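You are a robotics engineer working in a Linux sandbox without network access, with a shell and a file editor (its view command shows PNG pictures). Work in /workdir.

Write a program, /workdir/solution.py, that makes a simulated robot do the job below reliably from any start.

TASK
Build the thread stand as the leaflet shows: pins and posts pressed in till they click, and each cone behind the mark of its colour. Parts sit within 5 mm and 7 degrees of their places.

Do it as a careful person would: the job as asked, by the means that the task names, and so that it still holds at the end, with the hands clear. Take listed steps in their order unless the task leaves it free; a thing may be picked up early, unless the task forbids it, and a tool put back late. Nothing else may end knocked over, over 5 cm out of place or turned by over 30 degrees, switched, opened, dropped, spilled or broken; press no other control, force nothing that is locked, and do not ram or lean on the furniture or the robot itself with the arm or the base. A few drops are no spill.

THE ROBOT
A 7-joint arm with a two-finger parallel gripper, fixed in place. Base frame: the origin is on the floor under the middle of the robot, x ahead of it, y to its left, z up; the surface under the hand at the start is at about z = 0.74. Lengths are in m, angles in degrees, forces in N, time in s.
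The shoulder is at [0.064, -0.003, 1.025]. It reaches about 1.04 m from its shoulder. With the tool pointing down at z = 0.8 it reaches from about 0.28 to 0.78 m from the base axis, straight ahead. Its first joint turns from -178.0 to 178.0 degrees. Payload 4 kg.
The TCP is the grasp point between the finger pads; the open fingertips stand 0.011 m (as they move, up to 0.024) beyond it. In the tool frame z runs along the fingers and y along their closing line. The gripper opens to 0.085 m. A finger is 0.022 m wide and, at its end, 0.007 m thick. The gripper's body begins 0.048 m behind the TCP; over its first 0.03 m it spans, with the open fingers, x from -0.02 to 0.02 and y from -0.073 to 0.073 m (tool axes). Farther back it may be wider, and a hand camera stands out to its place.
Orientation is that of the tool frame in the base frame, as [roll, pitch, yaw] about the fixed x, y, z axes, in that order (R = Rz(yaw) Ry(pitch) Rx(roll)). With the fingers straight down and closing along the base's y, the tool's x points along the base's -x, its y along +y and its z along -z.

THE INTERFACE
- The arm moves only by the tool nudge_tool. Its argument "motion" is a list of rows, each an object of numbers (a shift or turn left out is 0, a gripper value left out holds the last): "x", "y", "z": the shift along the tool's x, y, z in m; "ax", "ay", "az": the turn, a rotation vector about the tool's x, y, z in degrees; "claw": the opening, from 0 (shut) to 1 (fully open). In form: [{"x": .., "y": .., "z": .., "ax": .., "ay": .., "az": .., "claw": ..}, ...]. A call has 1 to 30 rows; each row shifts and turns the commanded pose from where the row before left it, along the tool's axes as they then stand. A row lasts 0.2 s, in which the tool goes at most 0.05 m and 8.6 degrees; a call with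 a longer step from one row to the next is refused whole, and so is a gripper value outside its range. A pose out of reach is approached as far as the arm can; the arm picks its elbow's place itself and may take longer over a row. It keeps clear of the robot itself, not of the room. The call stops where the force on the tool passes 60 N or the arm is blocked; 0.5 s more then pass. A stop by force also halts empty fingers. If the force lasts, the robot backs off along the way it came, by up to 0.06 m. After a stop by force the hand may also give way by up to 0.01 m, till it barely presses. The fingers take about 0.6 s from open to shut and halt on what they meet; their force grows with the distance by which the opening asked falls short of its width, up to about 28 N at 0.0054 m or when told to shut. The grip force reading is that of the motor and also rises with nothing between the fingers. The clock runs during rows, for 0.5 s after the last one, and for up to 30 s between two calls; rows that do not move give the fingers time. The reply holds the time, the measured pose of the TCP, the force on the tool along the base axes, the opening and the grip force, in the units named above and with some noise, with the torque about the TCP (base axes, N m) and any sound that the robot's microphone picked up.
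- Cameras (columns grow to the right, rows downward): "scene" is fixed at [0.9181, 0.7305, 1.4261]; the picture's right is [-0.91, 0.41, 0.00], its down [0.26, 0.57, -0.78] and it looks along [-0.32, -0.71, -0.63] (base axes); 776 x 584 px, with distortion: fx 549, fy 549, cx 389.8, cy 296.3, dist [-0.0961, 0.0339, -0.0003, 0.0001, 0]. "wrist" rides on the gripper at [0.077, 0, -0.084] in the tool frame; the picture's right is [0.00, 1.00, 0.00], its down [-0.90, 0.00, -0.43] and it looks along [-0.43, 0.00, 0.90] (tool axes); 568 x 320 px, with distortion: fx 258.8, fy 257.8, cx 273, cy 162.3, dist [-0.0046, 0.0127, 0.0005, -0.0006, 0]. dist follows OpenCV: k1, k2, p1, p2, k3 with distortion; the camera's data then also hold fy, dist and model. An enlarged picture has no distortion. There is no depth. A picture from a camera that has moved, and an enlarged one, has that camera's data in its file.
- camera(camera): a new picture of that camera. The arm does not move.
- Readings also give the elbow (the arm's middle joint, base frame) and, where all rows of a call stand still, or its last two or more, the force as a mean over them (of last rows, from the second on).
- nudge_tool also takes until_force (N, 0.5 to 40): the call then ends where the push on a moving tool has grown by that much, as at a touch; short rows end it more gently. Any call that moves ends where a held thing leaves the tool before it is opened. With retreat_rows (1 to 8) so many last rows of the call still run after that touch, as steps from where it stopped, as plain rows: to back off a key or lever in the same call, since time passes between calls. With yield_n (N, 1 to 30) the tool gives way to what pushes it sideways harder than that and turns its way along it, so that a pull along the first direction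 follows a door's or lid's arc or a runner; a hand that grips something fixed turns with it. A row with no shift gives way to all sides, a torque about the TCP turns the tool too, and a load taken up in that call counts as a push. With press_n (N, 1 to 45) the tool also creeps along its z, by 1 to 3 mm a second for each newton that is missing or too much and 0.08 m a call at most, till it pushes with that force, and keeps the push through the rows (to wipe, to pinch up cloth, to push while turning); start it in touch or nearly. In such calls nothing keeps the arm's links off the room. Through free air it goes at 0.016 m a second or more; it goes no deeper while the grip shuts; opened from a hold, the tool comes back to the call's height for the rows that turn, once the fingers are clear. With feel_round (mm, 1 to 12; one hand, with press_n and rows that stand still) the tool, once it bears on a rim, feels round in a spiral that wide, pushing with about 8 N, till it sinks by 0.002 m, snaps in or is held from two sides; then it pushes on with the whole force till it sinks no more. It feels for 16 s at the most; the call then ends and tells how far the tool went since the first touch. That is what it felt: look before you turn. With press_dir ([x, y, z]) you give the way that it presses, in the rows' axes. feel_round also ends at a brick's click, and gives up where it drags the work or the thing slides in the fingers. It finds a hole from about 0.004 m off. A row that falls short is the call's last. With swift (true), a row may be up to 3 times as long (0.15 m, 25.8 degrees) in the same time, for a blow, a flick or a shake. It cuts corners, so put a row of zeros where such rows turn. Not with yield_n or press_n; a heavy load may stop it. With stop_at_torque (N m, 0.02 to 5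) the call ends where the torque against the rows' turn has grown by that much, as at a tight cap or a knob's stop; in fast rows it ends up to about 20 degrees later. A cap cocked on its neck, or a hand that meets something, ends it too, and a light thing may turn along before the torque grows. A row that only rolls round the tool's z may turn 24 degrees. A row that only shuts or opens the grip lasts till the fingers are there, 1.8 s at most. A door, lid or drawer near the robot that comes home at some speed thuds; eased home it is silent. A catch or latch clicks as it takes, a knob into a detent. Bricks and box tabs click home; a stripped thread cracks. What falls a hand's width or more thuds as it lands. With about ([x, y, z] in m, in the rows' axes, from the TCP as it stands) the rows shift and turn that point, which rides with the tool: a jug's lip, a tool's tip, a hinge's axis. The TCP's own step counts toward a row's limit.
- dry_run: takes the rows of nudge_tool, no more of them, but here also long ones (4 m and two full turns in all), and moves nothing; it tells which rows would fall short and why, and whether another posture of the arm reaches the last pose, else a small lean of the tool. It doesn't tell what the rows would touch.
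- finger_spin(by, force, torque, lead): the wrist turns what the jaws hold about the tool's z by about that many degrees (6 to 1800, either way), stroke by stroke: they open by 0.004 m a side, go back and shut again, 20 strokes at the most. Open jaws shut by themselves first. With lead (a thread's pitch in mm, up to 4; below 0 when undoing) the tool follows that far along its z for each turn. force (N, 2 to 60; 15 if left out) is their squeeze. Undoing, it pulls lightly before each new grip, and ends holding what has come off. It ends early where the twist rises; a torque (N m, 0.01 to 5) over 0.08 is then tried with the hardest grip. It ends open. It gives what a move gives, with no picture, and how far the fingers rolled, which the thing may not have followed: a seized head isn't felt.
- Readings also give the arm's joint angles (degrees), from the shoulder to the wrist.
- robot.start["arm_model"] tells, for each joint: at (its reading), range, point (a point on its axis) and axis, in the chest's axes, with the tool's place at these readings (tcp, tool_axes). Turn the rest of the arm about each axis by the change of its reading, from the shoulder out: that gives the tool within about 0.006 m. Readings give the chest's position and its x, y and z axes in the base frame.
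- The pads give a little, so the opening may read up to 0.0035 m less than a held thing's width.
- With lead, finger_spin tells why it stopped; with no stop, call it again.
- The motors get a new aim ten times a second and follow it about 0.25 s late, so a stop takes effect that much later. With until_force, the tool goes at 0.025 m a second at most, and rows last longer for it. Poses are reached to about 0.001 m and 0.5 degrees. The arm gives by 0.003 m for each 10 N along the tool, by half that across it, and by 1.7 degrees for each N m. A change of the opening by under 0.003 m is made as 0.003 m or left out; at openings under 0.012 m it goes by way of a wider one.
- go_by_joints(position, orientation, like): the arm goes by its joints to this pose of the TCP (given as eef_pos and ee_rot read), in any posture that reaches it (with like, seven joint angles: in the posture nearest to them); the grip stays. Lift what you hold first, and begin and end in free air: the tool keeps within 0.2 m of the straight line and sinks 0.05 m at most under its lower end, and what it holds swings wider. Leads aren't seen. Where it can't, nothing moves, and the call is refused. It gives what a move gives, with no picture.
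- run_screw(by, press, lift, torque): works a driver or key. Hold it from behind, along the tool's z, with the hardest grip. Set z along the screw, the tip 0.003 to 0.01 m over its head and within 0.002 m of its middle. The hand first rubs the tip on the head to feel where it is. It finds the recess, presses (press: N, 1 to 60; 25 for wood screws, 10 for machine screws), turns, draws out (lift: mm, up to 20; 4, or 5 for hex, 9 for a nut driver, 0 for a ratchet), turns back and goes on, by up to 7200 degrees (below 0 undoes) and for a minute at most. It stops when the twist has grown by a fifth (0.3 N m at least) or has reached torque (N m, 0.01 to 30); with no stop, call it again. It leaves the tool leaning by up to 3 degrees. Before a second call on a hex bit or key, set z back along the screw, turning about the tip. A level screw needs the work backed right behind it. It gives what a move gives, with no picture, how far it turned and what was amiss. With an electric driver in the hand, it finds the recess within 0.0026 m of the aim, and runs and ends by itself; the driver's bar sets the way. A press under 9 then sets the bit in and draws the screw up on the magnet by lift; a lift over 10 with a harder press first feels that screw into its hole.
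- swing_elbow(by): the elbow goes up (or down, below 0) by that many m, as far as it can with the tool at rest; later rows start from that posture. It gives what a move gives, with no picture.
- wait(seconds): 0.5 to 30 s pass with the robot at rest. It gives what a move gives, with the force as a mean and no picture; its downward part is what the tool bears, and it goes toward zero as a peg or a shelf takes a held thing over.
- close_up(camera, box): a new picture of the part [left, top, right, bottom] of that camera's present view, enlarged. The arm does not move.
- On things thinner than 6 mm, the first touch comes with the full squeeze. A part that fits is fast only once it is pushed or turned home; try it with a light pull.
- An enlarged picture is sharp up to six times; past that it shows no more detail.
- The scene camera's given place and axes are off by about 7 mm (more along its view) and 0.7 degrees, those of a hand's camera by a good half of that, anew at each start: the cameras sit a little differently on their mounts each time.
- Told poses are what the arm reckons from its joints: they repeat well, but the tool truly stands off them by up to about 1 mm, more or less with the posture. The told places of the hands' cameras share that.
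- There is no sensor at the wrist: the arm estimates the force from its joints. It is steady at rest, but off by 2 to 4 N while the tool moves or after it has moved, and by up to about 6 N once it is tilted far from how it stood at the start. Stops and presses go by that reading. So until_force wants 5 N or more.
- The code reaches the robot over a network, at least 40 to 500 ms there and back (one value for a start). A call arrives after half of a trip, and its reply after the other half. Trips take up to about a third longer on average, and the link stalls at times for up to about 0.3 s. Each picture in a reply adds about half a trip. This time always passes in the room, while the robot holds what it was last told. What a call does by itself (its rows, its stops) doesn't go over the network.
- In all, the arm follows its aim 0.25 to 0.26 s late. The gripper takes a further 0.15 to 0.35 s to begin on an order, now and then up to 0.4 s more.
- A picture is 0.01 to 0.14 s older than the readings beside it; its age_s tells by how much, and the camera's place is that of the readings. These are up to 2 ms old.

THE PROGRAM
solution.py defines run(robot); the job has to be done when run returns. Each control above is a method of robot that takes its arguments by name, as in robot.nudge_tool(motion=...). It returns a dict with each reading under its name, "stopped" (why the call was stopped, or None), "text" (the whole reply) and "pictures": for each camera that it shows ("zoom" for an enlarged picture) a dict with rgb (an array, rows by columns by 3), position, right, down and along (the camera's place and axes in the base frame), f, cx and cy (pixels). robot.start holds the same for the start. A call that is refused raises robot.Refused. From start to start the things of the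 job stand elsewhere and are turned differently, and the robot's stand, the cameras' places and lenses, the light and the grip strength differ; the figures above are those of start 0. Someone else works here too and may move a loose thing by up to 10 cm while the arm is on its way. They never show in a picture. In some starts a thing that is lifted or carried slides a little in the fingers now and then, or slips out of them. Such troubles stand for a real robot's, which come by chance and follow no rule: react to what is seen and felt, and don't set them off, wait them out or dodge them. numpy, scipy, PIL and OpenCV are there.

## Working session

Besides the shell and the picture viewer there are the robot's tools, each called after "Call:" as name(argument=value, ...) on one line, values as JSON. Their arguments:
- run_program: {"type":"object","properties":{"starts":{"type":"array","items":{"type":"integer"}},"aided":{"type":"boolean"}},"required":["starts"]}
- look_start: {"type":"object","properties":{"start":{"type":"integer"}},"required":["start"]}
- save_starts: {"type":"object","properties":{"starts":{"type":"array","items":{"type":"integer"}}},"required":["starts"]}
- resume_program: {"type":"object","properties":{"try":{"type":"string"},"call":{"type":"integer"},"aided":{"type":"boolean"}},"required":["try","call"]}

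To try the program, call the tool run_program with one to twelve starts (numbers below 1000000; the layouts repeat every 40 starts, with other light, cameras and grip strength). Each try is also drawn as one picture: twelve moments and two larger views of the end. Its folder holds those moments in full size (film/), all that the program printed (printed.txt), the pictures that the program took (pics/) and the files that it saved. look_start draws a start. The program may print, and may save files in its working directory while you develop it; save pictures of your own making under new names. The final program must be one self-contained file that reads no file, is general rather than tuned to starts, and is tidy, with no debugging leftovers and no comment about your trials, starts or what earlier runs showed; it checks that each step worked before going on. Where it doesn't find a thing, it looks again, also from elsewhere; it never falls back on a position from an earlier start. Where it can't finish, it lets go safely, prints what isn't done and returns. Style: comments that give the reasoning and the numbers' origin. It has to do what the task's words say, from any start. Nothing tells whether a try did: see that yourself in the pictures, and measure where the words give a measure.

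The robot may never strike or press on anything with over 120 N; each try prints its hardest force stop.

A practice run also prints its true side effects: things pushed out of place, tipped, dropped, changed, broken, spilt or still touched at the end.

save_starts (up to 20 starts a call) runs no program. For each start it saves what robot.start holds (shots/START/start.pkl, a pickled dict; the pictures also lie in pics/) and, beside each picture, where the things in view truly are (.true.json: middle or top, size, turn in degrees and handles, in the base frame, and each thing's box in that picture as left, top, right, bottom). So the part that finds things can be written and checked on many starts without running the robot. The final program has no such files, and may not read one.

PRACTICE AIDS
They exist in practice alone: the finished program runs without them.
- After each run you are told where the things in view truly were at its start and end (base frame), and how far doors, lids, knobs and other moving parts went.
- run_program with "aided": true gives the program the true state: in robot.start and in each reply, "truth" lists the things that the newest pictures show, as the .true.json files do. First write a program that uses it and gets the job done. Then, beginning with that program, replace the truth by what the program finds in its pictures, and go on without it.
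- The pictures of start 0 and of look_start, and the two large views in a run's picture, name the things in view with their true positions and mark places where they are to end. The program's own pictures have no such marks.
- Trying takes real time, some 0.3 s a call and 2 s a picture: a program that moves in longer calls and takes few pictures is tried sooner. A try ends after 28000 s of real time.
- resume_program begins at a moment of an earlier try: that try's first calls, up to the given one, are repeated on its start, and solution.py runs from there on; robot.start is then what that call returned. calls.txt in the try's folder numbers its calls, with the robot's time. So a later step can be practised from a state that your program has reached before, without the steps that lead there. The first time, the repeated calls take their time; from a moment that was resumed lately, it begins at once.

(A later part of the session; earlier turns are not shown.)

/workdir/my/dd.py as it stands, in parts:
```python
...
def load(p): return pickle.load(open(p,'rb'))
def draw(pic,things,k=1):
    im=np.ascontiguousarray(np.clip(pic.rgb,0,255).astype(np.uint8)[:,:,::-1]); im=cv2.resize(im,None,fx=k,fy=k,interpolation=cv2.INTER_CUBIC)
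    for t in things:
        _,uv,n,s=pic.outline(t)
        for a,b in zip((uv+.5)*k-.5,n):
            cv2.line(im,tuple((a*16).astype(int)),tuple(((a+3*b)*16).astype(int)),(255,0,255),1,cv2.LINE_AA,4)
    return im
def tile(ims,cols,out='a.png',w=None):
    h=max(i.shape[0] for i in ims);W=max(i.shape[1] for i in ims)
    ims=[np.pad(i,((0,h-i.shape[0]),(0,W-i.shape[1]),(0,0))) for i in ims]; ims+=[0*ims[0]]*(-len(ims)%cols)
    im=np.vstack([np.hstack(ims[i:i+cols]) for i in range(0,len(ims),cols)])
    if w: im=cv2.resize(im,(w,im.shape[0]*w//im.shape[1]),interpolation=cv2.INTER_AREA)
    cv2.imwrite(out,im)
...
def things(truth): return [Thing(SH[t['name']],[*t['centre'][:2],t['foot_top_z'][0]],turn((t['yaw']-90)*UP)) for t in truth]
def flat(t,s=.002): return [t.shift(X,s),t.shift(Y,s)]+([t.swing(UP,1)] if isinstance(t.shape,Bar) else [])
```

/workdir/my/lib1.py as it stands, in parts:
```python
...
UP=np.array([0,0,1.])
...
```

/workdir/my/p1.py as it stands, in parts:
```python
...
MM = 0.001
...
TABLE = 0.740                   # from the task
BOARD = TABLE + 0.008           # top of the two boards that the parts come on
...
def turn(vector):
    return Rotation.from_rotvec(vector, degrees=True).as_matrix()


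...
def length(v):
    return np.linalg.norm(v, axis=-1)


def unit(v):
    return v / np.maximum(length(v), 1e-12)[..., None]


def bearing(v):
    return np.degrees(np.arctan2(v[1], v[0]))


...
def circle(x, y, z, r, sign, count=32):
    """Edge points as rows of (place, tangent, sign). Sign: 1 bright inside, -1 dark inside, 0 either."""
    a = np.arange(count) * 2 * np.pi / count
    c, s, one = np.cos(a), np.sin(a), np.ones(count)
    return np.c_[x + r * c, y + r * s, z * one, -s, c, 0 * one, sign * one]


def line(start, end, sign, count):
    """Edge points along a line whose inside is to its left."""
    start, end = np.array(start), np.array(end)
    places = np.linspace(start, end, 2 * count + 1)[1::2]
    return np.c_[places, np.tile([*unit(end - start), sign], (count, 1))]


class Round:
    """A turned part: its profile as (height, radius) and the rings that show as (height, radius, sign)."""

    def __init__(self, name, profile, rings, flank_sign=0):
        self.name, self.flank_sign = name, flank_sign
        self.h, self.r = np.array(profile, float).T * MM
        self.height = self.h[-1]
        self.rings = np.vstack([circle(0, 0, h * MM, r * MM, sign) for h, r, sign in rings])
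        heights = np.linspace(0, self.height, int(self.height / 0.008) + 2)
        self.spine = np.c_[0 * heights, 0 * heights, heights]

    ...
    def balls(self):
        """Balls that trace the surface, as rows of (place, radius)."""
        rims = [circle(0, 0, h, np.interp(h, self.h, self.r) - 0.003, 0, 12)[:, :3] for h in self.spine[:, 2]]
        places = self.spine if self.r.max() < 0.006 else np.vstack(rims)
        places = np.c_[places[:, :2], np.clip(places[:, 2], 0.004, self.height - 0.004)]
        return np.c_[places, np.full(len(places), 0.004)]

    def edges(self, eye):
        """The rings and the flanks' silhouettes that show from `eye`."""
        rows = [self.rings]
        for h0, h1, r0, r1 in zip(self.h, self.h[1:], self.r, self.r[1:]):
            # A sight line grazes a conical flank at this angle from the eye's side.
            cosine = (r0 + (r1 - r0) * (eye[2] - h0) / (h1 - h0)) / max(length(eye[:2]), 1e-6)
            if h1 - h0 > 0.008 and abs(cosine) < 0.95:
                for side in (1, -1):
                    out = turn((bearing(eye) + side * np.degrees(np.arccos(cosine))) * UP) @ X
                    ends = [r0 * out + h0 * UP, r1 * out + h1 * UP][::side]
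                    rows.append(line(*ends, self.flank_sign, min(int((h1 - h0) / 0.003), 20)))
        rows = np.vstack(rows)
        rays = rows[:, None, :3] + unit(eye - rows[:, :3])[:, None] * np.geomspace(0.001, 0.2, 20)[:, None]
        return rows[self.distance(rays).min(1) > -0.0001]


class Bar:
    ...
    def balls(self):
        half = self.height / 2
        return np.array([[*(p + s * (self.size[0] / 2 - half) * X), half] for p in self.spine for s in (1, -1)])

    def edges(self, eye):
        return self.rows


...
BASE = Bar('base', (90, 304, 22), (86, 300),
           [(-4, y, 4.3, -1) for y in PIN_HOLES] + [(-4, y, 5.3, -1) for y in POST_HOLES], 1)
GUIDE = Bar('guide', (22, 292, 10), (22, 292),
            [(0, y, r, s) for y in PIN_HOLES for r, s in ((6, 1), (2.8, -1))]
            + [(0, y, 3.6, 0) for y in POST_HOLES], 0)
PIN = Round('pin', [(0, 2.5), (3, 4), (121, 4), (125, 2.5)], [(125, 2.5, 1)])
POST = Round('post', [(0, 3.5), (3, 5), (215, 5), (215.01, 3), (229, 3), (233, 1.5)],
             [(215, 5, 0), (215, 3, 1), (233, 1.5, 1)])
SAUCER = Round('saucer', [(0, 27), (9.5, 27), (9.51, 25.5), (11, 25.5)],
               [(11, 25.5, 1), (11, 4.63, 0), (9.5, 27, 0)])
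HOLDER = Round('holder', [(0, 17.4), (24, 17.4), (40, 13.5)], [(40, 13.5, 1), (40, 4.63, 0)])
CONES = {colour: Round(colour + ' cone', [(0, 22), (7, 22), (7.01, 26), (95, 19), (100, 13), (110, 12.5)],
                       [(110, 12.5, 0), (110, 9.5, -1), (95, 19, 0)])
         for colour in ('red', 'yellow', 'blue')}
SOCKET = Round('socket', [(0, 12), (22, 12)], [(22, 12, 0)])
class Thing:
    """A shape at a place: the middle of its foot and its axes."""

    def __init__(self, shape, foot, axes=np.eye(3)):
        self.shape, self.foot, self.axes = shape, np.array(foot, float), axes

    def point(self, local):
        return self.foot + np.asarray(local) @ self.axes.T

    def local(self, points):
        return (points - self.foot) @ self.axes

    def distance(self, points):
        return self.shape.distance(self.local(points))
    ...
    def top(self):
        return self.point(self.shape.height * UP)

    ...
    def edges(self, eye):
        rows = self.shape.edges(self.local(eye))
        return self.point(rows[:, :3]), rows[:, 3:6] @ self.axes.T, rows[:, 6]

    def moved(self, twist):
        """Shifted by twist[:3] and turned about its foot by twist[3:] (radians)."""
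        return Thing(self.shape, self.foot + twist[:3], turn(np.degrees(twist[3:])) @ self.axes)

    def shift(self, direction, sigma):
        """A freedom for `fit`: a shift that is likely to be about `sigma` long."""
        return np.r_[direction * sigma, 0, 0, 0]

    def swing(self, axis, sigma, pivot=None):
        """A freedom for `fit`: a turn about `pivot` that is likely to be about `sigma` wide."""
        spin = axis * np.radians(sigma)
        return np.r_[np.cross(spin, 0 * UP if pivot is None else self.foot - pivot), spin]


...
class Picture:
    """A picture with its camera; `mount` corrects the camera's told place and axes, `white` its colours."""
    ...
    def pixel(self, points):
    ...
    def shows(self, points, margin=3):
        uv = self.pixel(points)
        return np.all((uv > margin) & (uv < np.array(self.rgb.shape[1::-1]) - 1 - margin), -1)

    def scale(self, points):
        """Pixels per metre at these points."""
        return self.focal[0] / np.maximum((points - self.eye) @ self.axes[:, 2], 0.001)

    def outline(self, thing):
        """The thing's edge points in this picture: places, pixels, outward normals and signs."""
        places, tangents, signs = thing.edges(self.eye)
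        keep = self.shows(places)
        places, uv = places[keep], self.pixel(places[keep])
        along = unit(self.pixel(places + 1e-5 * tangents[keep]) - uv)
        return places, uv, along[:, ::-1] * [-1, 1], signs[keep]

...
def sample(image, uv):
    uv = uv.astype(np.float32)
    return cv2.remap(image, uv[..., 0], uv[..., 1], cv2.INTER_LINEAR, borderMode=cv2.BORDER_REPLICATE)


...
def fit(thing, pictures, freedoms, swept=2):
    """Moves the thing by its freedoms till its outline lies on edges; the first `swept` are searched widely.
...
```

```bash
cd /workdir/my; cat > t5.py <<'E'
exec(open('t4.py').read().split('def scan')[0])
ht=Round('h',[(0,13.5),(40,13.5)],[(40,13.5,1),(40,4.63,0)]); ht.edges=lambda e:ht.rings
items=[]
for p,T in pics:
    for t in T:
        if 'holder' in t.shape.name:
            tt=Thing(ht,t.foot)
            if len(p.outline(tt)[0])>50:
                f,q=fit(tt,[p],flat(tt,.001))
                if q>.6: items.append((p,f))
ims=[]
for p,f in items:
    e=f.local(p.eye); ang=np.degrees(np.arctan2(length(e[:2]),e[2])); 
    if ang>25 and p.scale(f.foot)>1300:
        side=unit(np.cross(UP,e)); g=np.mgrid[50:-15:-.1,-25:25:.1]*MM
        P=f.foot+g[0][...,None]*UP+g[1][...,None]*side
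        im=np.ascontiguousarray(sample(p.rgb,p.pixel(P)).astype(np.uint8)[:,:,::-1])
        for h in range(0,41,10): cv2.line(im,(0,500-h*10),(500,500-h*10),(255,0,255),1)
        for r in (-17.5,-13.5,13.5,17.5): cv2.line(im,(int(250+r*10),0),(int(250+r*10),650),(255,255,0),1)
        ims.append(im); print(ang)
im=cv2.imread('../runs/011_start3/holder1side.png'); ims.append(cv2.resize(im[280:540,230:430],None,fx=2.5,fy=2.5))
tile(ims[-3:],3,w=1200)
E
python t5.py
```

```text
28.007168914809203
```

View /workdir/my/a.png

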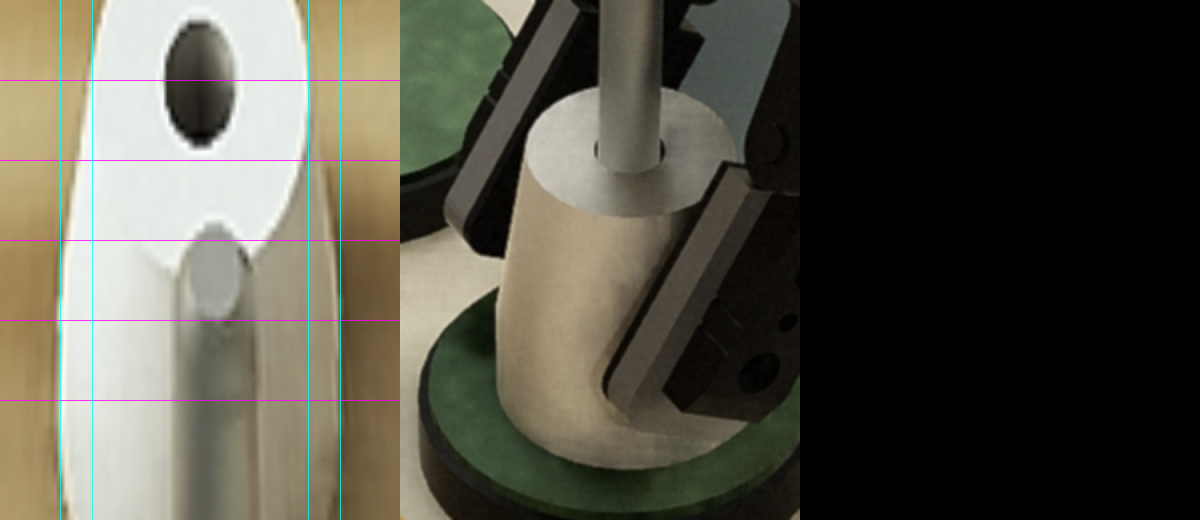

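```bash
cd /workdir/my; python - <<'E'
import re
s=open('p1.py').read()
s=s.replace("""[(0, 2.5), (3, 4), (121, 4), (125, 2.5)], [(125, 2.5, 1)])""","""[(0, 2.5), (3, 4), (122, 4), (125, 2.5)], [(125, 2.5, 0), (122, 4, 0), (3, 4, 0)])""")
s=s.replace("""[(0, 3.5), (3, 5), (215, 5), (215.01, 3), (229, 3), (233, 1.5)],
             [(215, 5, 0), (215, 3, 1), (233, 1.5, 1)])""","""[(0, 3.5), (3, 5), (215, 5), (215.01, 3), (230, 3), (233, 1.5)],
             [(215, 5, -1), (215, 3, 1), (230, 3, 0), (233, 1.5, 1), (3, 5, 0)])""")
s=s.replace("""[(0, 27), (9.5, 27), (9.51, 25.5), (11, 25.5)],
               [(11, 25.5, 1), (11, 4.63, 0), (9.5, 27, 0)])""","""[(0, 27), (9, 27), (9.01, 25.5), (11, 25.5)], [(11, 25.5, 1), (11, 4.6, 0), (9, 27, 0)])""")
s=s.replace("""[(0, 17.4), (24, 17.4), (40, 13.5)], [(40, 13.5, 1), (40, 4.63, 0)])""","""[(0, 17.5), (14, 17.5), (40, 13.5)], [(40, 13.5, 1), (40, 4.6, 0), (0, 17.5, 0)])""")
s=s.replace("""[(0, 22), (7, 22), (7.01, 26), (95, 19), (100, 13), (110, 12.5)],
                       [(110, 12.5, 0), (110, 9.5, -1), (95, 19, 0)])""","""[(0, 23), (8, 23), (8.01, 26), (97, 19.5), (100, 13.5), (110, 12.5)],
                       [(110, 12.5, 0), (110, 9.5, -1), (97, 19.5, 0), (8.01, 26, 0)])""")
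s=s.replace("""                    rows.append(line(*ends, self.flank_sign, min(int((h1 - h0) / 0.003), 20)))""","""                    seen = length(np.cross(ends[1] - ends[0], unit(eye - ends[0])))
                    rows.append(line(*ends, 0, min(int(seen / 0.0015), 24)))""")
s=s.replace("def __init__(self, name, profile, rings, flank_sign=0):\n        self.name, self.flank_sign = name, flank_sign","def __init__(self, name, profile, rings):\n        self.name = name")
s=s.replace("""    \"\"\"A shape at a place: the middle of its foot and its axes.\"\"\"

    def __init__(self, shape, foot, axes=np.eye(3)):
        self.shape, self.foot, self.axes = shape, np.array(foot, float), axes
""","""    \"\"\"A shape at a place: the middle of its foot and its axes. Below `floor` it is hidden in something.\"\"\"

    def __init__(self, shape, foot, axes=np.eye(3), floor=0.0):
        self.shape, self.foot, self.axes, self.floor = shape, np.array(foot, float), axes, floor
""")
s=s.replace("""        rows = self.shape.edges(self.local(eye))
        return""","""        rows = self.shape.edges(self.local(eye))
        rows = rows[self.point(rows[:, :3])[:, 2] > self.floor]
        return""")
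s=s.replace("turn(np.degrees(twist[3:])) @ self.axes)","turn(np.degrees(twist[3:])) @ self.axes, self.floor)")
open('p1.py','w').write(s)
E
cat > t6.py <<'E'
from dd import *
R={}
for s in (2,7,11,16,21,22,32,34):
    r='../runs/013_start%d/'%s; m=np.load(r+'mount.npy')
    d=load(r+'sC.pkl'); p=Picture(d['pic'],m); T=things(d['truth']); b=[t for t in T if t.shape is BASE][0]
    def col(p,P): P=np.array(P).reshape(1,-1,3); return sample(p.rgb,p.pixel(P))[0]
    w=np.median(col(p,b.point([[x,y,.022] for x in (-.025,.015) for y in np.linspace(-.12,.12,9)])),0); w/=w.mean()
    print(s,'white',w,'grey',np.median(p.rgb.reshape(-1,3),0)/np.median(p.rgb.reshape(-1,3),0).mean())
    for n in ('sL','sC','sR'):
        d=load(r+n+'.pkl'); p=Picture(d['pic'],m,w); med=np.median(p.rgb.mean(2))
        def add(k,P):
            P=np.array(P); P=P[p.shows(P)]
            if len(P): c=col(p,P)+6; R.setdefault(k,[]).append(np.c_[np.log(c[:,0]/c[:,1]),np.log(c[:,2]/c[:,1]),np.log(c.mean(1)/med)])
        ring=lambda t,h,r: t.point(circle(0,0,h*MM,r*MM,0,8)[:,:3])
        for t in things(d['truth']):
            e=unit((p.eye-t.foot)*[1,1,0]); ob=length((p.eye-t.foot)[:2])>.07
            if t.shape is SAUCER: add('felt',ring(t,11,15)); add('board',ring(t,0,38))
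            if t.shape is HOLDER: add('holder',ring(t,40,9))
            if 'cone' in t.shape.name:
                add(t.shape.name,[t.point([0,0,h*MM])+e*(26-(h-8)*.073)*MM for h in (20,40,60,80)] if ob else ring(t,98,17)); add('core',ring(t,110,11))
            if t.shape in(PIN,POST):
                add('socket',ring(t,22,9.5))
                if ob: add(t.shape.name,[t.point([0,0,h*t.shape.height]) for h in (.4,.5,.6,.7,.8)])
            if t.shape is GUIDE: add('guide',t.point([[0,y,.01] for y in(-.11,-.04,.04,.11)]))
            if t.shape is BASE:
                add('base',t.point([[x,y,.022] for x in (-.025,.015) for y in np.linspace(-.12,.12,5)]))
                for k,y in (('mr',-.078),('my',0),('mb',.078)): add(k,t.point([[.036,y,.022]]))
        add('table',[[x,y,.74] for x in (.55,.62,.85) for y in (-.1,0,.1)])
for k,v in R.items():
    v=np.vstack(v); print('%-12s'%k,*[np.percentile(v[:,i],[3,25,50,75,97]).round(2) for i in range(3)])
E
python t6.py
```

```text
2 white [1.0036 1.0148 0.9816] grey [0.9276 1.0529 1.0195]
7 white [1.0449 1.036  0.9191] grey [1.05   1.0846 0.8654]
11 white [1.0285 1.013  0.9585] grey [1.     1.0426 0.9574]
16 white [1.0745 1.0038 0.9218] grey [1.0758 1.0408 0.8834]
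21 white [1.0381 1.0184 0.9435] grey [1.0034 1.0642 0.9324]
22 white [1.1301 1.0049 0.8651] grey [1.1186 1.0475 0.8339]
32 white [1.039  1.0311 0.9299] grey [1.0345 1.0759 0.8897]
34 white [1.026  1.0134 0.9606] grey [1.0222 1.0388 0.9391]
base         [-0.04 -0.    0.    0.    0.01] [-0.01 -0.    0.    0.    0.05] [0.46 0.53 0.58 0.72 0.81]
mr           [0.87 0.97 1.09 1.19 1.26] [-0.07 -0.05 -0.04 -0.02  0.02] [-0.34 -0.21 -0.15 -0.08 -0.04]
my           [0.05 0.08 0.12 0.14 0.15] [-0.94 -0.91 -0.87 -0.73 -0.65] [0.21 0.28 0.32 0.4  0.52]
mb           [-0.45 -0.42 -0.38 -0.36 -0.29] [0.49 0.59 0.65 0.68 0.71] [-0.28 -0.2  -0.06 -0.02  0.03]
holder       [-0.11 -0.03 -0.01 -0.01  0.01] [0.03 0.04 0.06 0.08 0.11] [0.46 0.6  0.66 0.83 0.98]
red cone     [1.08 1.2  1.29 1.36 1.5 ] [-0.4  -0.2  -0.13 -0.09 -0.03] [-0.9  -0.64 -0.49 -0.33 -0.06]
core         [-0.11 -0.05 -0.01  0.    0.07] [-0.09  0.02  0.04  0.06  0.1 ] [0.18 0.53 0.6  0.64 0.76]
yellow cone  [-0.08  0.05  0.1   0.22  0.31] [-1.2  -1.07 -0.78 -0.6  -0.26] [-0.18  0.02  0.21  0.38  0.59]
blue cone    [-0.61 -0.52 -0.47 -0.43 -0.28] [0.62 0.66 0.72 0.76 0.87] [-1.64 -1.   -0.63 -0.37 -0.02]
socket       [0.13 0.21 0.26 0.31 0.39] [-0.54 -0.42 -0.37 -0.29 -0.18] [-0.67 -0.09  0.07  0.2   0.37]
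pin          [0.   0.08 0.12 0.16 0.23] [-0.33 -0.23 -0.17 -0.12 -0.05] [-0.69 -0.28 -0.1   0.01  0.2 ]
table        [-0.13 -0.11 -0.07 -0.06 -0.03] [-0.02 -0.    0.01  0.05  0.07] [-0.55 -0.35 -0.14 -0.    0.1 ]
felt         [-0.34 -0.31 -0.29 -0.26 -0.22] [-0.42 -0.35 -0.32 -0.29 -0.25] [-0.68 -0.32 -0.18 -0.08  0.01]
board        [0.07 0.1  0.14 0.17 0.23] [-0.37 -0.31 -0.27 -0.22 -0.15] [-0.08  0.17  0.24  0.31  0.46]
guide        [-0.41 -0.37 -0.33 -0.26 -0.12] [-0.03 -0.    0.01  0.02  0.03] [0.26 0.34 0.41 0.49 0.55]
post         [0.01 0.07 0.09 0.13 0.23] [-0.31 -0.18 -0.12 -0.08  0.02] [-1.34 -1.02 -0.74 -0.58 -0.49]
```

```bash
cd /workdir/my; cat > p2.py <<'E'


# ---------------------------------------------------------------- spotting things by colour

CELL = 0.0015                   # of the plan views: about a pixel of a survey picture


def ramp(value, none, full):
    return np.clip((value - none) / (full - none), 0, 1)


def paint(picture, name):
    """How much each pixel looks like that paint, from 0 to 1.

    The ramps lie between the paints' log ratios of red and of blue to green (with the base taken as
    white), and their log brightness against the picture's median, which is the table's.
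    """
    red, blue = picture.log[..., 0] - picture.log[..., 1], picture.log[..., 2] - picture.log[..., 1]
    light = picture.log.mean(2) - np.median(picture.log.mean(2))
    tests = {'white': [ramp(light, 0.15, 0.35), ramp(blue, -0.16, -0.08), ramp(np.abs(red), 0.2, 0.12)],
             'black': [ramp(light, -0.15, -0.5), ramp(np.abs(red), 0.3, 0.2), ramp(np.abs(blue), 0.4, 0.3)],
             'red': [ramp(red, 0.5, 0.7)],
             'yellow': [ramp(blue, -0.42, -0.58), ramp(red, 0.45, 0.35), ramp(light, -0.8, -0.5)],
             'blue': [ramp(blue, 0.2, 0.35)],
             'green': [ramp(red, -0.1, -0.18), ramp(blue, -0.1, -0.18)],
             'teal': [ramp(red, -0.11, -0.19), ramp(np.abs(blue), 0.18, 0.1), ramp(light, -0.2, 0.05)],
             'orange': [ramp(red, 0.1, 0.28), ramp(red, 0.6, 0.45), ramp(blue, -0.7, -0.55)]}
    return np.min(tests[name], 0).astype(np.float32)


def white_of(picture):
    """The colour of white in a picture of the base: that of its palest pixels."""
    pixels = picture.rgb.reshape(-1, 3)
    white = np.median(pixels[pixels.min(1) >= np.percentile(pixels.min(1), 95)], 0)
    return white / white.mean()


def grid(half):
    steps = np.arange(-round(half / CELL), round(half / CELL) + 1) * CELL
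    return np.stack(np.meshgrid(steps, steps, [0.0], indexing='ij'), -1)[:, :, 0]


def band(inner, outer):
    radius = length(grid(outer * MM)) / MM
    return (radius >= inner) & (radius <= outer)


def strip(width, span, axes, rim=0):
    """A rectangle along the axes' y, or, with `rim`, a frame that wide and 4 mm outside it."""
    beyond = (np.abs(grid((span / 2 + width / 2 + rim + 4) * MM) @ axes)[..., :2] / MM - [width / 2, span / 2]).max(-1)
    return (beyond > 4) & (beyond <= 4 + rim) if rim else beyond <= 0


def spots(picture, image, z, patterns, least):
    """Places at height z where the image is higher in a pattern's first mask than in all its others.

    Gives (place, index of the pattern), the clearest first.
    """
    middle = picture.eye + picture.axes[:, 2] * (z - picture.eye[2]) / picture.axes[2, 2]
    places = middle + grid(0.39)
    plan = sample(image, picture.pixel(places)) * picture.shows(places, 0).astype(np.float32)
    scores = []
    for masks in patterns:
        means = [cv2.filter2D(plan, -1, (m / m.sum()).astype(np.float32), borderType=cv2.BORDER_CONSTANT)
                 for m in masks]
        scores.append(means[0] - np.max(means[1:], 0))
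    which, score = np.argmax(scores, 0), np.max(scores, 0) * picture.shows(places, 8)
    found = []
    while score.max() > least and len(found) < 8:
        best = np.unravel_index(score.argmax(), score.shape)
        found.append((places[best], which[best]))
        score[length(places - places[best]) < 0.025] = 0
    return found


def on_level(thing, sigma):
    """The freedoms of a thing that stands on a level top."""
    turning = [thing.swing(UP, 1.5)] if isinstance(thing.shape, Bar) else []
    return [thing.shift(X, sigma), thing.shift(Y, sigma)] + turning


# For each round part: its paint, the height (mm) that is looked at, the band of radii that shows the
# paint there, the bands that don't, and the least difference between them.
LOOKS = {SAUCER: ('green', 11, [(7, 23), (30, 35)], 0.5),
         HOLDER: ('white', 40, [(6, 12), (0, 2.5), (22, 27)], 0.4),
         SOCKET: ('orange', 22, [(6, 11), (15, 20)], 0.2),
         **{cone: (colour, 99, [(15, 18.5), (0, 9)], 0.5) for colour, cone in CONES.items()}}


def find_standing(picture, shape):
    """The round things of this shape that stand in the picture."""
    colour, height, bands, least = LOOKS[shape]
    found = []
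    for place, _ in spots(picture, paint(picture, colour), BOARD + height * MM, [[band(*b) for b in bands]], least):
        thing = Thing(shape, place - height * MM * UP)
        thing, share = fit(thing, [picture], on_level(thing, 0.0015))
        if share > 0.55:
            found.append(thing)
    return found


def find_bar(picture, shape, colour, z):
    """The base or the guide with its foot at height z, its +x side away from the robot; None if not seen."""
    width, span, _ = shape.size / MM
    headings = [turn(a * UP) for a in range(-90, 90, 3)]
    patterns = [[strip(width - 4, span, axes), strip(width, span, axes, rim=8)] for axes in headings]
    for place, which in spots(picture, paint(picture, colour), z + shape.height, patterns, 0.4)[:1]:
        thing = Thing(shape, place - shape.height * UP, headings[which])
        thing, share = fit(thing, [picture], on_level(thing, 0.004), swept=3)
        if share > 0.45:
            return thing
    return None
E
cat > t7.py <<'E'
from dd import *
import time
exec(open('p2.py').read())
for s in (2,7,11,16,21,22,32,34):
    r='../runs/013_start%d/'%s; m=np.load(r+'mount.npy')
    w=white_of(Picture(load(r+'sC.pkl')['pic'])); t0=time.time()
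    for n in ('sL','sC','sR'):
        d=load(r+n+'.pkl'); p=Picture(d['pic'],m,w); T=things(d['truth']); T+=[Thing(SOCKET,t.foot) for t in T if t.shape in(PIN,POST)]
        F=[t for sh in LOOKS for t in find_standing(p,sh)]+[t for t in (find_bar(p,BASE,'white',TABLE),find_bar(p,GUIDE,'teal',.756)) if t]
        out=[]
        for f in F:
            e=min([length(f.foot-t.foot) for t in T if t.shape is f.shape]+[1])
            if e>.0035: out.append('BAD %s %s %.0f'%(f.shape.name,f.foot[:2].round(3),e*1e3))
        for t in T:
            if t.shape not in(PIN,POST) and p.shows(np.array([t.top,t.foot]),12).all() and not any(f.shape is t.shape and length(f.foot-t.foot)<.01 for f in F): out.append('MISS %s %s'%(t.shape.name,t.foot[:2]))
        print(s,n,len(F),*out)
    print(w,time.time()-t0)
E
python t7.py
```

```text
2 sL 6 MISS holder [0.57  0.247] MISS socket [0.75  0.187] MISS socket [0.66  0.187] MISS socket [0.57  0.187]
2 sC 6 MISS saucer [ 0.75  -0.225] MISS saucer [ 0.57  -0.225] MISS socket [0.75  0.187] MISS socket [0.66  0.187] MISS socket [0.57  0.187] MISS socket [ 0.69  -0.305] MISS socket [ 0.59  -0.305]
2 sR 7 BAD socket [ 0.685 -0.304] 5
[1.0045 1.0136 0.9819] 12.054942846298218
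7 sL 8 MISS holder [0.569 0.249] MISS socket [0.751 0.194]
7 sC 11 BAD socket [0.659 0.189] 4 MISS saucer [ 0.75  -0.225] MISS saucer [ 0.66  -0.225]
7 sR 7 BAD socket [ 0.684 -0.306] 6
[1.0477 1.0324 0.9199] 12.714792251586914
11 sL 7 BAD socket [0.743 0.193] 9 BAD base [0.767 0.07 ] 78 MISS base [ 0.772 -0.008] MISS holder [0.57  0.247] MISS socket [0.66  0.187] MISS socket [0.57  0.187]
11 sC 11 MISS socket [0.75  0.187] MISS socket [0.66  0.187]
11 sR 7 BAD socket [ 0.686 -0.304] 4
[1.0277 1.0111 0.9612] 11.313431739807129
16 sL 3 MISS red cone [0.66  0.327] MISS holder [0.66  0.247] MISS yellow cone [0.57  0.327] MISS holder [0.57  0.247] MISS socket [0.75  0.187] MISS socket [0.66  0.187] MISS socket [0.57  0.187]
16 sC 6 MISS saucer [ 0.75  -0.225] MISS holder [0.75  0.247] MISS saucer [ 0.66  -0.225] MISS holder [0.66  0.247] MISS saucer [ 0.57  -0.225] MISS holder [0.57  0.247] MISS socket [0.75  0.187]
16 sR 5 BAD socket [ 0.685 -0.306] 5 MISS base [ 0.75 -0.01] MISS saucer [ 0.75  -0.225]
[1.0687 1.0056 0.9257] 12.082625150680542
21 sL 7 BAD socket [0.658 0.191] 5 MISS holder [0.57  0.247] MISS socket [0.75  0.187] MISS socket [0.57  0.187]
21 sC 8 MISS saucer [ 0.75  -0.225] MISS saucer [ 0.66  -0.225] MISS holder [0.66  0.247] MISS holder [0.57  0.247] MISS socket [0.75  0.187]
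21 sR 5 BAD socket [ 0.686 -0.305] 4 MISS base [ 0.75 -0.01] MISS socket [ 0.59  -0.305]
[1.0348 1.0158 0.9494] 11.904356241226196
22 sL 9 MISS holder [0.57  0.247]
22 sC 12 MISS saucer [ 0.75  -0.225]
22 sR 7
[1.1291 1.0031 0.8678] 12.050070762634277
32 sL 8 MISS holder [0.57  0.247] MISS socket [0.75  0.187]
32 sC 9 MISS saucer [ 0.75  -0.225] MISS saucer [ 0.66  -0.225] MISS socket [0.75  0.187] MISS socket [ 0.69  -0.305]
32 sR 6 BAD socket [ 0.686 -0.305] 4 BAD base [ 0.75  -0.089] 79 MISS base [ 0.75 -0.01] MISS saucer [ 0.75  -0.225]
[1.0276 1.0232 0.9492] 11.666821718215942
34 sL 7 MISS socket [0.75  0.187] MISS socket [0.66  0.187] MISS socket [0.57  0.187]
34 sC 13
34 sR 6 MISS guide [ 0.66  -0.365]
[1.0261 1.0114 0.9625] 11.45765495300293
```

```bash
cd /workdir/my; cat > t8.py <<'E'
from dd import *
exec(open('p2.py').read())
ims=[]
for s,n in ((16,'sL'),(2,'sL'),(16,'sR')):
    r='../runs/013_start%d/'%s; m=np.load(r+'mount.npy')
    w=white_of(Picture(load(r+'sC.pkl')['pic'])); d=load(r+n+'.pkl'); p=Picture(d['pic'],m,w)
    c=(slice(40,310),slice(170,410))
    big=lambda im: cv2.resize(np.ascontiguousarray(im[c]),None,fx=2,fy=2,interpolation=cv2.INTER_CUBIC)
    ims.append(big(draw(p,[])))
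    for ks in (('white','white','white'),('orange',)*3,('green','yellow','red')): ims.append(big((np.dstack([paint(p,k) for k in ks])*255).astype(np.uint8)))
    for sh in LOOKS:
        colour, height, bands, least = LOOKS[sh]
        for place, _ in spots(p, paint(p, colour), BOARD + height * MM, [[band(*b) for b in bands]], least):
            t=Thing(sh,place-height*MM*UP); print(sh.name,place[:2].round(3),round(fit(t,[p],on_level(t,.0015))[1],2),end='; ')
    print()
tile(ims,4,w=1600)
E
python t8.py
```

```text
holder [0.571 0.247] 0.17; holder [0.659 0.247] 0.41; holder [0.749 0.247] 0.56; holder [0.773 0.332] 0.17; holder [0.668 0.332] 0.32; holder [0.605 0.571] 0.15; holder [0.565 0.331] 0.32; socket [0.575 0.192] 0.25; socket [0.657 0.192] 0.47; socket [0.744 0.189] 0.52; socket [0.785 0.235] 0.26; socket [0.605 0.336] 0.35; socket [0.602 0.307] 0.25; socket [0.708 0.343] 0.3; socket [0.666 0.334] 0.14; red cone [0.655 0.325] 0.52; yellow cone [0.571 0.326] 0.53; blue cone [0.75  0.326] 0.64; 
holder [0.57  0.247] 0.37; holder [0.66  0.247] 0.72; holder [0.749 0.247] 0.59; holder [0.773 0.331] 0.26; holder [0.669 0.331] 0.39; holder [0.743 0.569] 0.12; socket [0.744 0.191] 0.45; socket [0.657 0.191] 0.5; socket [0.573 0.191] 0.39; socket [0.671 0.337] 0.42; red cone [0.66  0.326] 0.69; yellow cone [0.57  0.326] 0.61; blue cone [0.75  0.326] 0.72; 
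saucer [ 0.659 -0.226] 0.63; saucer [ 0.748 -0.226] 0.54; saucer [ 0.569 -0.227] 0.62; socket [ 0.685 -0.305] 0.65; socket [ 0.589 -0.305] 0.62; socket [ 0.785 -0.337] 0.1; socket [ 0.523 -0.205] 0.36; socket [ 0.745 -0.341] 0.32; socket [ 0.784 -0.232] 0.14; socket [ 0.533 -0.239] 0.41; socket [ 0.613 -0.313] 0.29; 
```

View /workdir/my/a.png

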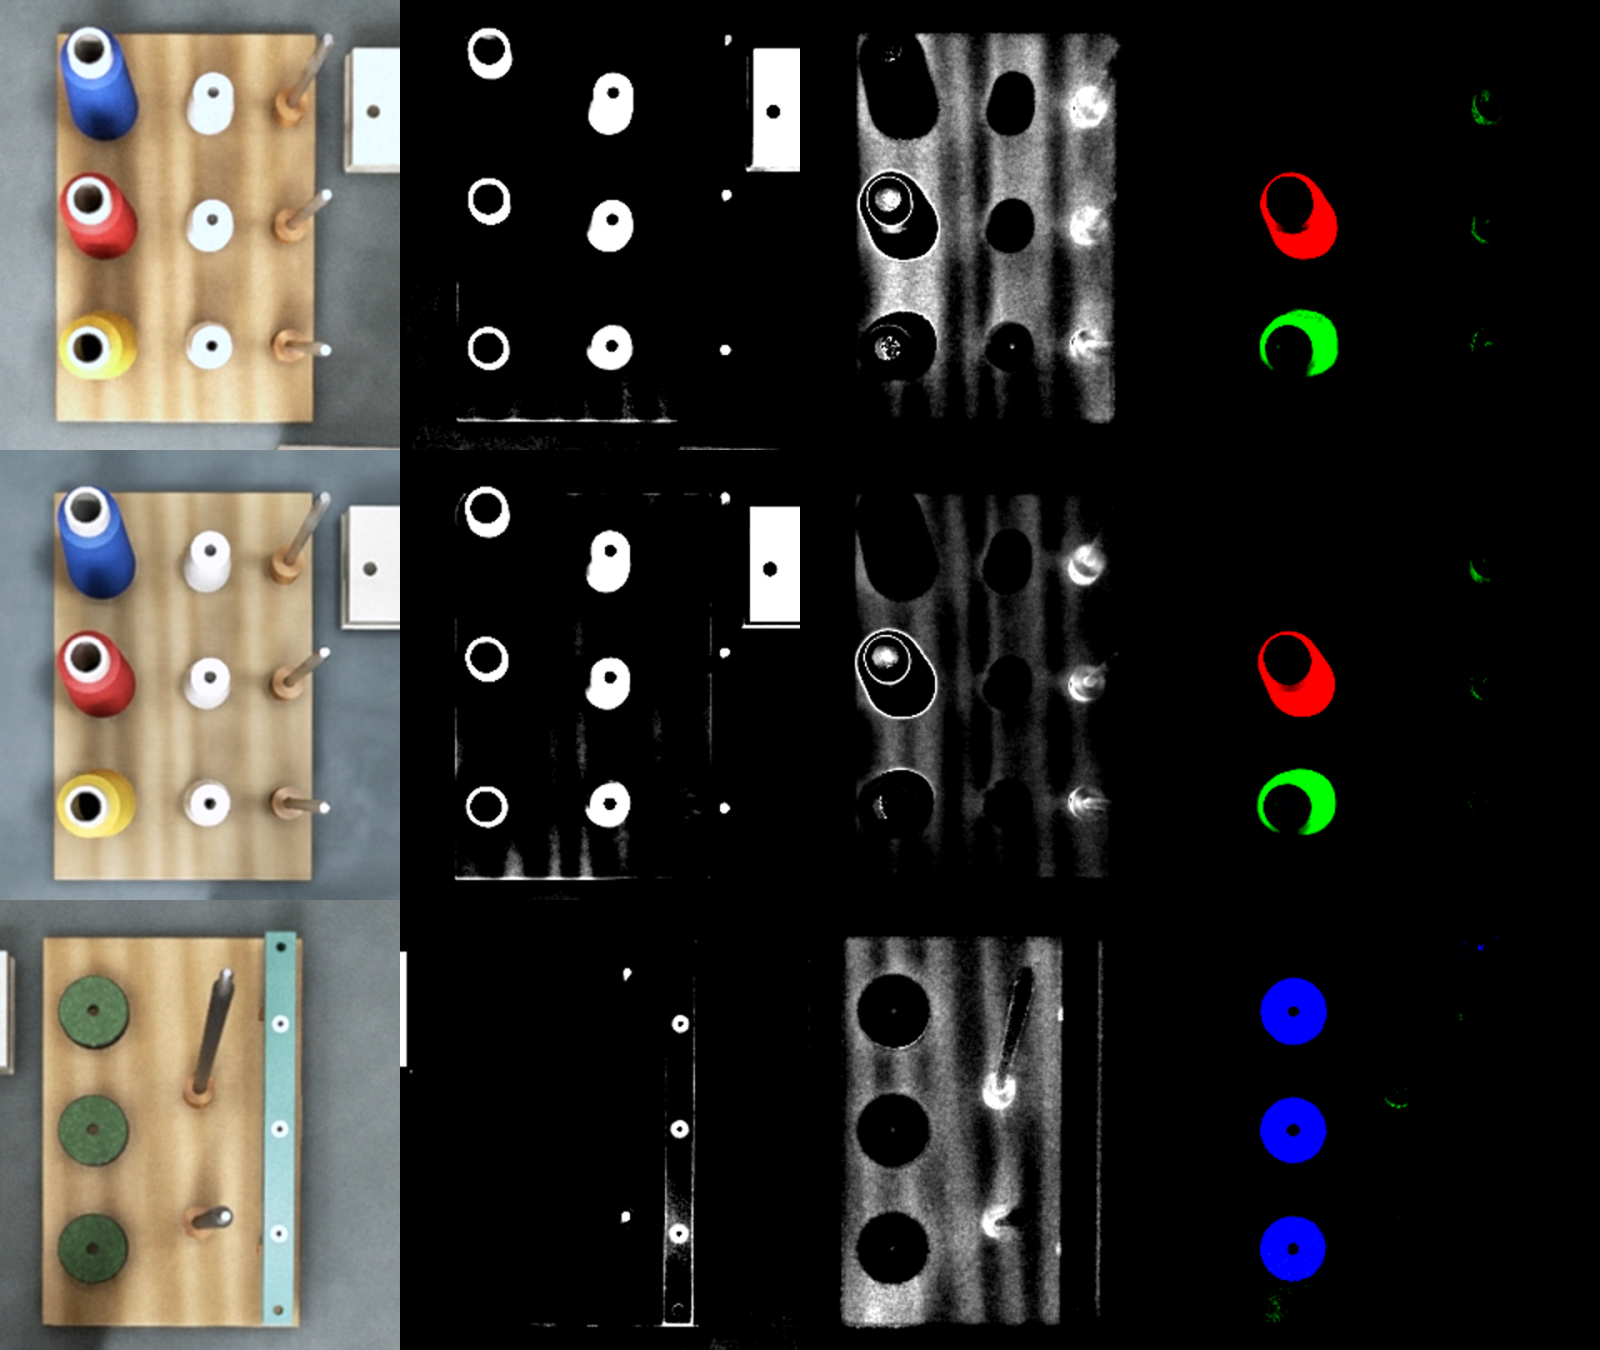

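```bash
cd /workdir/my; python - <<'E'
s=open('p2.py').read()
s=s.replace("""[ramp(red, 0.1, 0.28), ramp(red, 0.6, 0.45), ramp(blue, -0.7, -0.55)]}""","""[ramp(red, 0.0, 0.4), cv2.erode(ramp(red, 0.7, 0.55) * ramp(blue, -0.9, -0.7), np.ones((5, 5)))]}""")
s=s.replace("""def band(inner, outer):
    radius = length(grid(outer * MM)) / MM
    return (radius >= inner) & (radius <= outer)
""","""def band(inner, outer, towards=None):
    \"\"\"A ring between two radii (mm), or its quarter towards a bearing.\"\"\"
    places = grid(outer * MM) / MM
    ring = (length(places) >= inner) & (length(places) <= outer)
    return ring if towards is None else ring & (unit(places) @ turn(towards * UP) @ X > 0.7)
""")
s=s.replace("found.append((places[best], which[best]))","found.append((places[best], which[best], score[best]))")
s=s.replace("for place, which in spots","for place, which, _ in spots")
s=s.replace("[(6, 12), (0, 2.5), (22, 27)], 0.4","[(6, 11), (0, 2.5), (22, 27)], 0.4").replace("('orange', 22, [(6, 11), (15, 20)], 0.2)","('orange', 14, [(0, 12)] + [(17, 24, a) for a in range(0, 360, 45)], 0.03)")
open('p2.py','w').write(s)
E
cat > t7.py <<'E'
from dd import *
import time
exec(open('p2.py').read())
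R={}
for s in (2,7,11,16,21,22,32,34):
    r='../runs/013_start%d/'%s; m=np.load(r+'mount.npy')
    w=white_of(Picture(load(r+'sC.pkl')['pic'])); t0=time.time()
    for n in ('sL','sC','sR'):
        d=load(r+n+'.pkl'); p=Picture(d['pic'],m,w); T=things(d['truth']); T+=[Thing(SOCKET,t.foot) for t in T if t.shape in(PIN,POST)]
        for sh in LOOKS:
            colour, height, bands, least = LOOKS[sh]
            S=spots(p, paint(p, colour), BOARD + height * MM, [[band(*b) for b in bands]], least/2)
            g=R.setdefault(sh.name,dict(ok=[],bad=[],err=[]))
            for P,_,sc in S:
                e=min([length((P-t.foot)[:2]) for t in T if t.shape is sh]+[1])
                if e>.012: g['bad'].append((round(float(sc),2),s,n,*P[:2].round(2).tolist()))
                else: g['err'].append(e)
            for t in T:
                if t.shape is sh and p.shows(np.array([t.top,t.foot]),14).all(): g['ok'].append((round(float(max([0]+[sc for P,_,sc in S if length((P-t.foot)[:2])<.012])),2),s,n))
for k,g in R.items(): print(k,'ok',sorted(g['ok'])[:5],'med',np.median([o[0] for o in g['ok']]),'\n   bad',sorted(g['bad'])[-4:],len(g['bad']),'err',np.max(g['err']).round(4))
E
time python t7.py
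```

```text
saucer ok [(1.0, 2, 'sC'), (1.0, 2, 'sC'), (1.0, 2, 'sC'), (1.0, 2, 'sR'), (1.0, 2, 'sR')] med 1.0 
   bad [] 0 err 0.0035
holder ok [(0.79, 2, 'sC'), (0.79, 7, 'sC'), (0.79, 16, 'sC'), (0.8, 22, 'sC'), (0.8, 32, 'sL')] med 0.895 
   bad [(0.57, 34, 'sR', 0.66, -0.36), (0.63, 34, 'sR', 0.53, -0.36), (0.68, 34, 'sR', 0.58, -0.36), (0.69, 11, 'sR', 0.58, -0.36)] 125 err 0.004
socket ok [(0.0, 7, 'sC'), (0.0, 7, 'sC'), (0.0, 7, 'sC'), (0.0, 11, 'sC'), (0.0, 11, 'sC')] med 0.14500000000000002 
   bad [(0.33, 16, 'sL', 0.67, 0.34), (0.35, 11, 'sL', 0.68, 0.34), (0.38, 7, 'sL', 0.67, 0.34), (0.38, 22, 'sL', 0.67, 0.34)] 135 err 0.0119
red cone ok [(0.66, 16, 'sL'), (0.72, 21, 'sL'), (0.74, 22, 'sL'), (0.75, 7, 'sL'), (0.79, 2, 'sL')] med 0.77 
   bad [(0.28, 22, 'sL', 0.67, 0.3), (0.29, 11, 'sC', 0.68, 0.27), (0.29, 16, 'sC', 0.67, 0.26), (0.29, 34, 'sC', 0.68, 0.27)] 49 err 0.0051
yellow cone ok [(0.66, 16, 'sL'), (0.66, 21, 'sL'), (0.68, 7, 'sL'), (0.7, 22, 'sL'), (0.71, 32, 'sL')] med 0.705 
   bad [(0.27, 22, 'sR', 0.74, -0.06), (0.27, 34, 'sC', 0.54, 0.27), (0.27, 34, 'sC', 0.6, 0.27), (0.28, 11, 'sC', 0.6, 0.27)] 35 err 0.0024
blue cone ok [(0.71, 7, 'sL'), (0.71, 16, 'sL'), (0.72, 21, 'sL'), (0.72, 32, 'sL'), (0.74, 2, 'sL')] med 0.73 
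   bad [(0.32, 22, 'sL', 0.74, 0.3), (0.32, 32, 'sL', 0.73, 0.35), (0.32, 32, 'sL', 0.74, 0.3), (0.32, 34, 'sL', 0.73, 0.35)] 58 err 0.0029
real	0m17.:00s
user	0m16.850s
sys	0m1.472s
```

```bash
cd /workdir/my; cat > t9.py <<'E'
from dd import *
exec(open('p2.py').read())
ok=[];bad=[];ims=[]
for s in (2,7,11,16,21,22,32,34):
    r='../runs/013_start%d/'%s; m=np.load(r+'mount.npy')
    w=white_of(Picture(load(r+'sC.pkl')['pic']))
    for n in ('sL','sR'):
        d=load(r+n+'.pkl'); p=Picture(d['pic'],m,w); T=things(d['truth']); S0=[Thing(SOCKET,t.foot) for t in T if t.shape in(PIN,POST)]
        colour, height, bands, least = LOOKS[SOCKET]
        im=paint(p,colour)
        for t in T:
            if t.shape not in (PIN,POST):
                uv=p.pixel(t.point(t.shape.balls()[:,:3])); cv2.fillConvexPoly(im,cv2.convexHull(uv.astype(np.int32)),0); cv2.polylines(im,[cv2.convexHull(uv.astype(np.int32))],True,0,9)
        S=spots(p, im, BOARD + height * MM, [[band(*b) for b in bands]], .01)
        bad+=[(round(float(sc),2),s,n,*P[:2].round(2).tolist()) for P,_,sc in S if min(length((P-t.foot)[:2]) for t in S0)>.012]
        ok+=[(round(float(max([0]+[sc for P,_,sc in S if length((P-t.foot)[:2])<.012])),2),s,n) for t in S0 if p.shows(t.top,14)]
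        if n=='sR': ims.append(np.hstack([(np.dstack([paint(p,k) for k in ('teal','teal','white')])*255).astype(np.uint8)[40:310,270:370],draw(p,[])[40:310,270:370]]))
print(sorted(ok)[:12],np.median([o[0] for o in ok]));print(sorted(bad)[-12:])
tile(ims,8)
E
python t9.py
```

```text
[(0.0, 22, 'sL'), (0.0, 22, 'sL'), (0.0, 22, 'sR'), (0.0, 22, 'sR'), (0.0, 34, 'sL'), (0.0, 34, 'sR'), (0.08, 11, 'sR'), (0.11, 2, 'sR'), (0.11, 7, 'sR'), (0.11, 11, 'sR'), (0.12, 16, 'sR'), (0.12, 32, 'sL')] 0.16
[(0.18, 11, 'sR', 0.53, -0.21), (0.18, 32, 'sR', 0.53, -0.21), (0.18, 32, 'sR', 0.79, -0.34), (0.2, 11, 'sL', 0.71, 0.35), (0.2, 32, 'sL', 0.71, 0.35), (0.2, 34, 'sL', 0.72, 0.35), (0.21, 21, 'sL', 0.71, 0.35), (0.21, 21, 'sR', 0.53, -0.21), (0.22, 16, 'sL', 0.71, 0.35), (0.23, 22, 'sR', 0.53, -0.21), (0.26, 22, 'sL', 0.72, 0.35), (0.27, 7, 'sL', 0.71, 0.35)]
```

View /workdir/my/a.png

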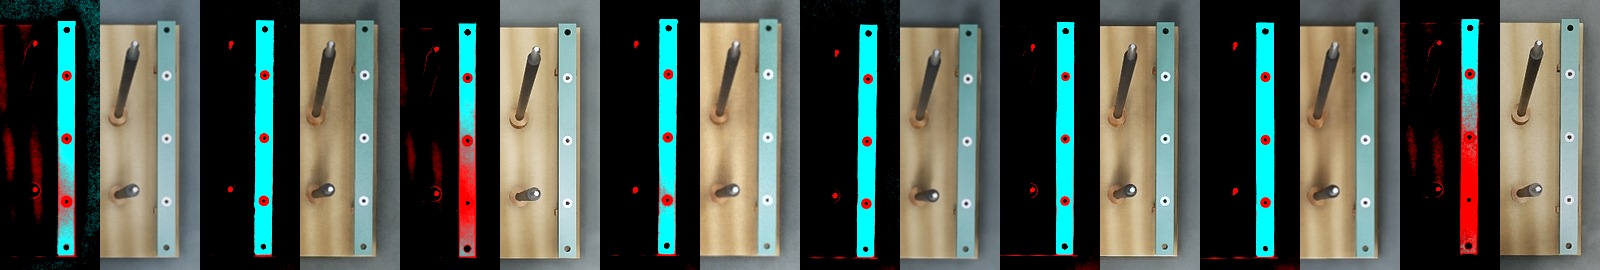

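```bash
cd /workdir/my; python - <<'E'
s=open('p2.py').read()
s=s.replace("""             'teal': [ramp(red, -0.11, -0.19), ramp(np.abs(blue), 0.18, 0.1), ramp(light, -0.2, 0.05)],
             'orange': [ramp(red, 0.0, 0.4), cv2.erode(ramp(red, 0.7, 0.55) * ramp(blue, -0.9, -0.7), np.ones((5, 5)))]}
    return np.min(tests[name], 0).astype(np.float32)
""","""             # The guide's gloss trades colour for brightness.
             'teal': [ramp(light / 2 - red, 0.16, 0.24), ramp(red, -0.02, -0.06), ramp(np.abs(blue), 0.18, 0.1)],
             'wood': [ramp(blue, -0.08, -0.14), ramp(blue, -0.7, -0.6), ramp(red, 0.0, 0.04), ramp(red, 0.55, 0.45)]}
    if name == 'copper':            # the sockets: only a little redder than the wood around them
        wood = cv2.erode(paint(picture, 'wood'), np.ones((3, 3)))
        around = cv2.GaussianBlur(red * wood, (0, 0), 12) / (cv2.GaussianBlur(wood, (0, 0), 12) + 1e-3)
        return wood * np.clip((red - around) / 0.15, -1, 1)
    return np.min(tests[name], 0).astype(np.float32)
""")
s=s.replace("'orange'","'copper'")
open('p2.py','w').write(s)
E
sed -i 's/,\.01)$/,.05)/' t9.py; python t9.py
```

```text
[(0.24, 34, 'sR'), (0.26, 2, 'sR'), (0.26, 32, 'sR'), (0.28, 11, 'sR'), (0.28, 16, 'sR'), (0.32, 11, 'sL'), (0.32, 32, 'sL'), (0.33, 34, 'sL'), (0.33, 34, 'sL'), (0.34, 34, 'sL'), (0.34, 34, 'sR'), (0.35, 11, 'sR')] 0.39
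[(0.17, 11, 'sR', 0.53, -0.32), (0.17, 21, 'sR', 0.53, -0.21), (0.17, 32, 'sL', 0.79, 0.23), (0.18, 32, 'sR', 0.53, -0.21), (0.18, 34, 'sR', 0.53, -0.32), (0.19, 16, 'sL', 0.79, 0.23), (0.19, 22, 'sL', 0.79, 0.23), (0.19, 32, 'sL', 0.53, 0.18), (0.19, 34, 'sR', 0.53, -0.29), (0.2, 11, 'sR', 0.53, -0.21), (0.2, 22, 'sR', 0.53, -0.21), (0.2, 34, 'sR', 0.53, -0.21)]
```

```bash
cd /workdir/my; cat > t10.py <<'E'
from dd import *
r='../runs/013_start32/'; m=np.load(r+'mount.npy'); d=load(r+'cal0.pkl'); p=Picture(d['pic'],m)
b=[t for t in things(d['truth']) if t.shape is BASE][0]; b,q=fit(b,[p],flat(b)); print(q,b.foot)
for y0 in (-78,0,78):
    t=np.arange(-25,25,.1); I=sample(p.log,p.pixel(b.point(np.c_[0*t+36,t+y0,0*t+22]*MM))[None])[0].sum(1); g=np.gradient(cv2.GaussianBlur(I[None],(0,0),4)[0]); print(t[g.argmin()],t[g.argmax()],end=' | ')
    t=np.arange(15,38,.1); I=sample(p.log,p.pixel(b.point(np.c_[t,0*t+y0,0*t+22]*MM))[None])[0].sum(1); g=np.gradient(cv2.GaussianBlur(I[None],(0,0),4)[0]); print(t[g.argmin()])
exec(open('p2.py').read())
ims=[]
for s in (2,7,11,16,21,22,32,34):
    r='../runs/013_start%d/'%s; w=white_of(Picture(load(r+'sC.pkl')['pic'])); p=Picture(load(r+'fC.pkl')['pic'],np.load(r+'mount.npy'),w)
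    ims.append(np.hstack([draw(p,[])[150:,120:430],(np.dstack([paint(p,'white')]*3)*255).astype(np.uint8)[150:,120:430]]))
tile(ims,2)
E
python t10.py
```

```text
0.8448275862068966 [ 0.7499 -0.0101  0.74  ]
-15.89999999999987 15.400000000000574 | 29.699999999999946
-16.099999999999874 15.600000000000577 | 29.799999999999947
-15.999999999999872 15.300000000000573 | 29.799999999999947
```

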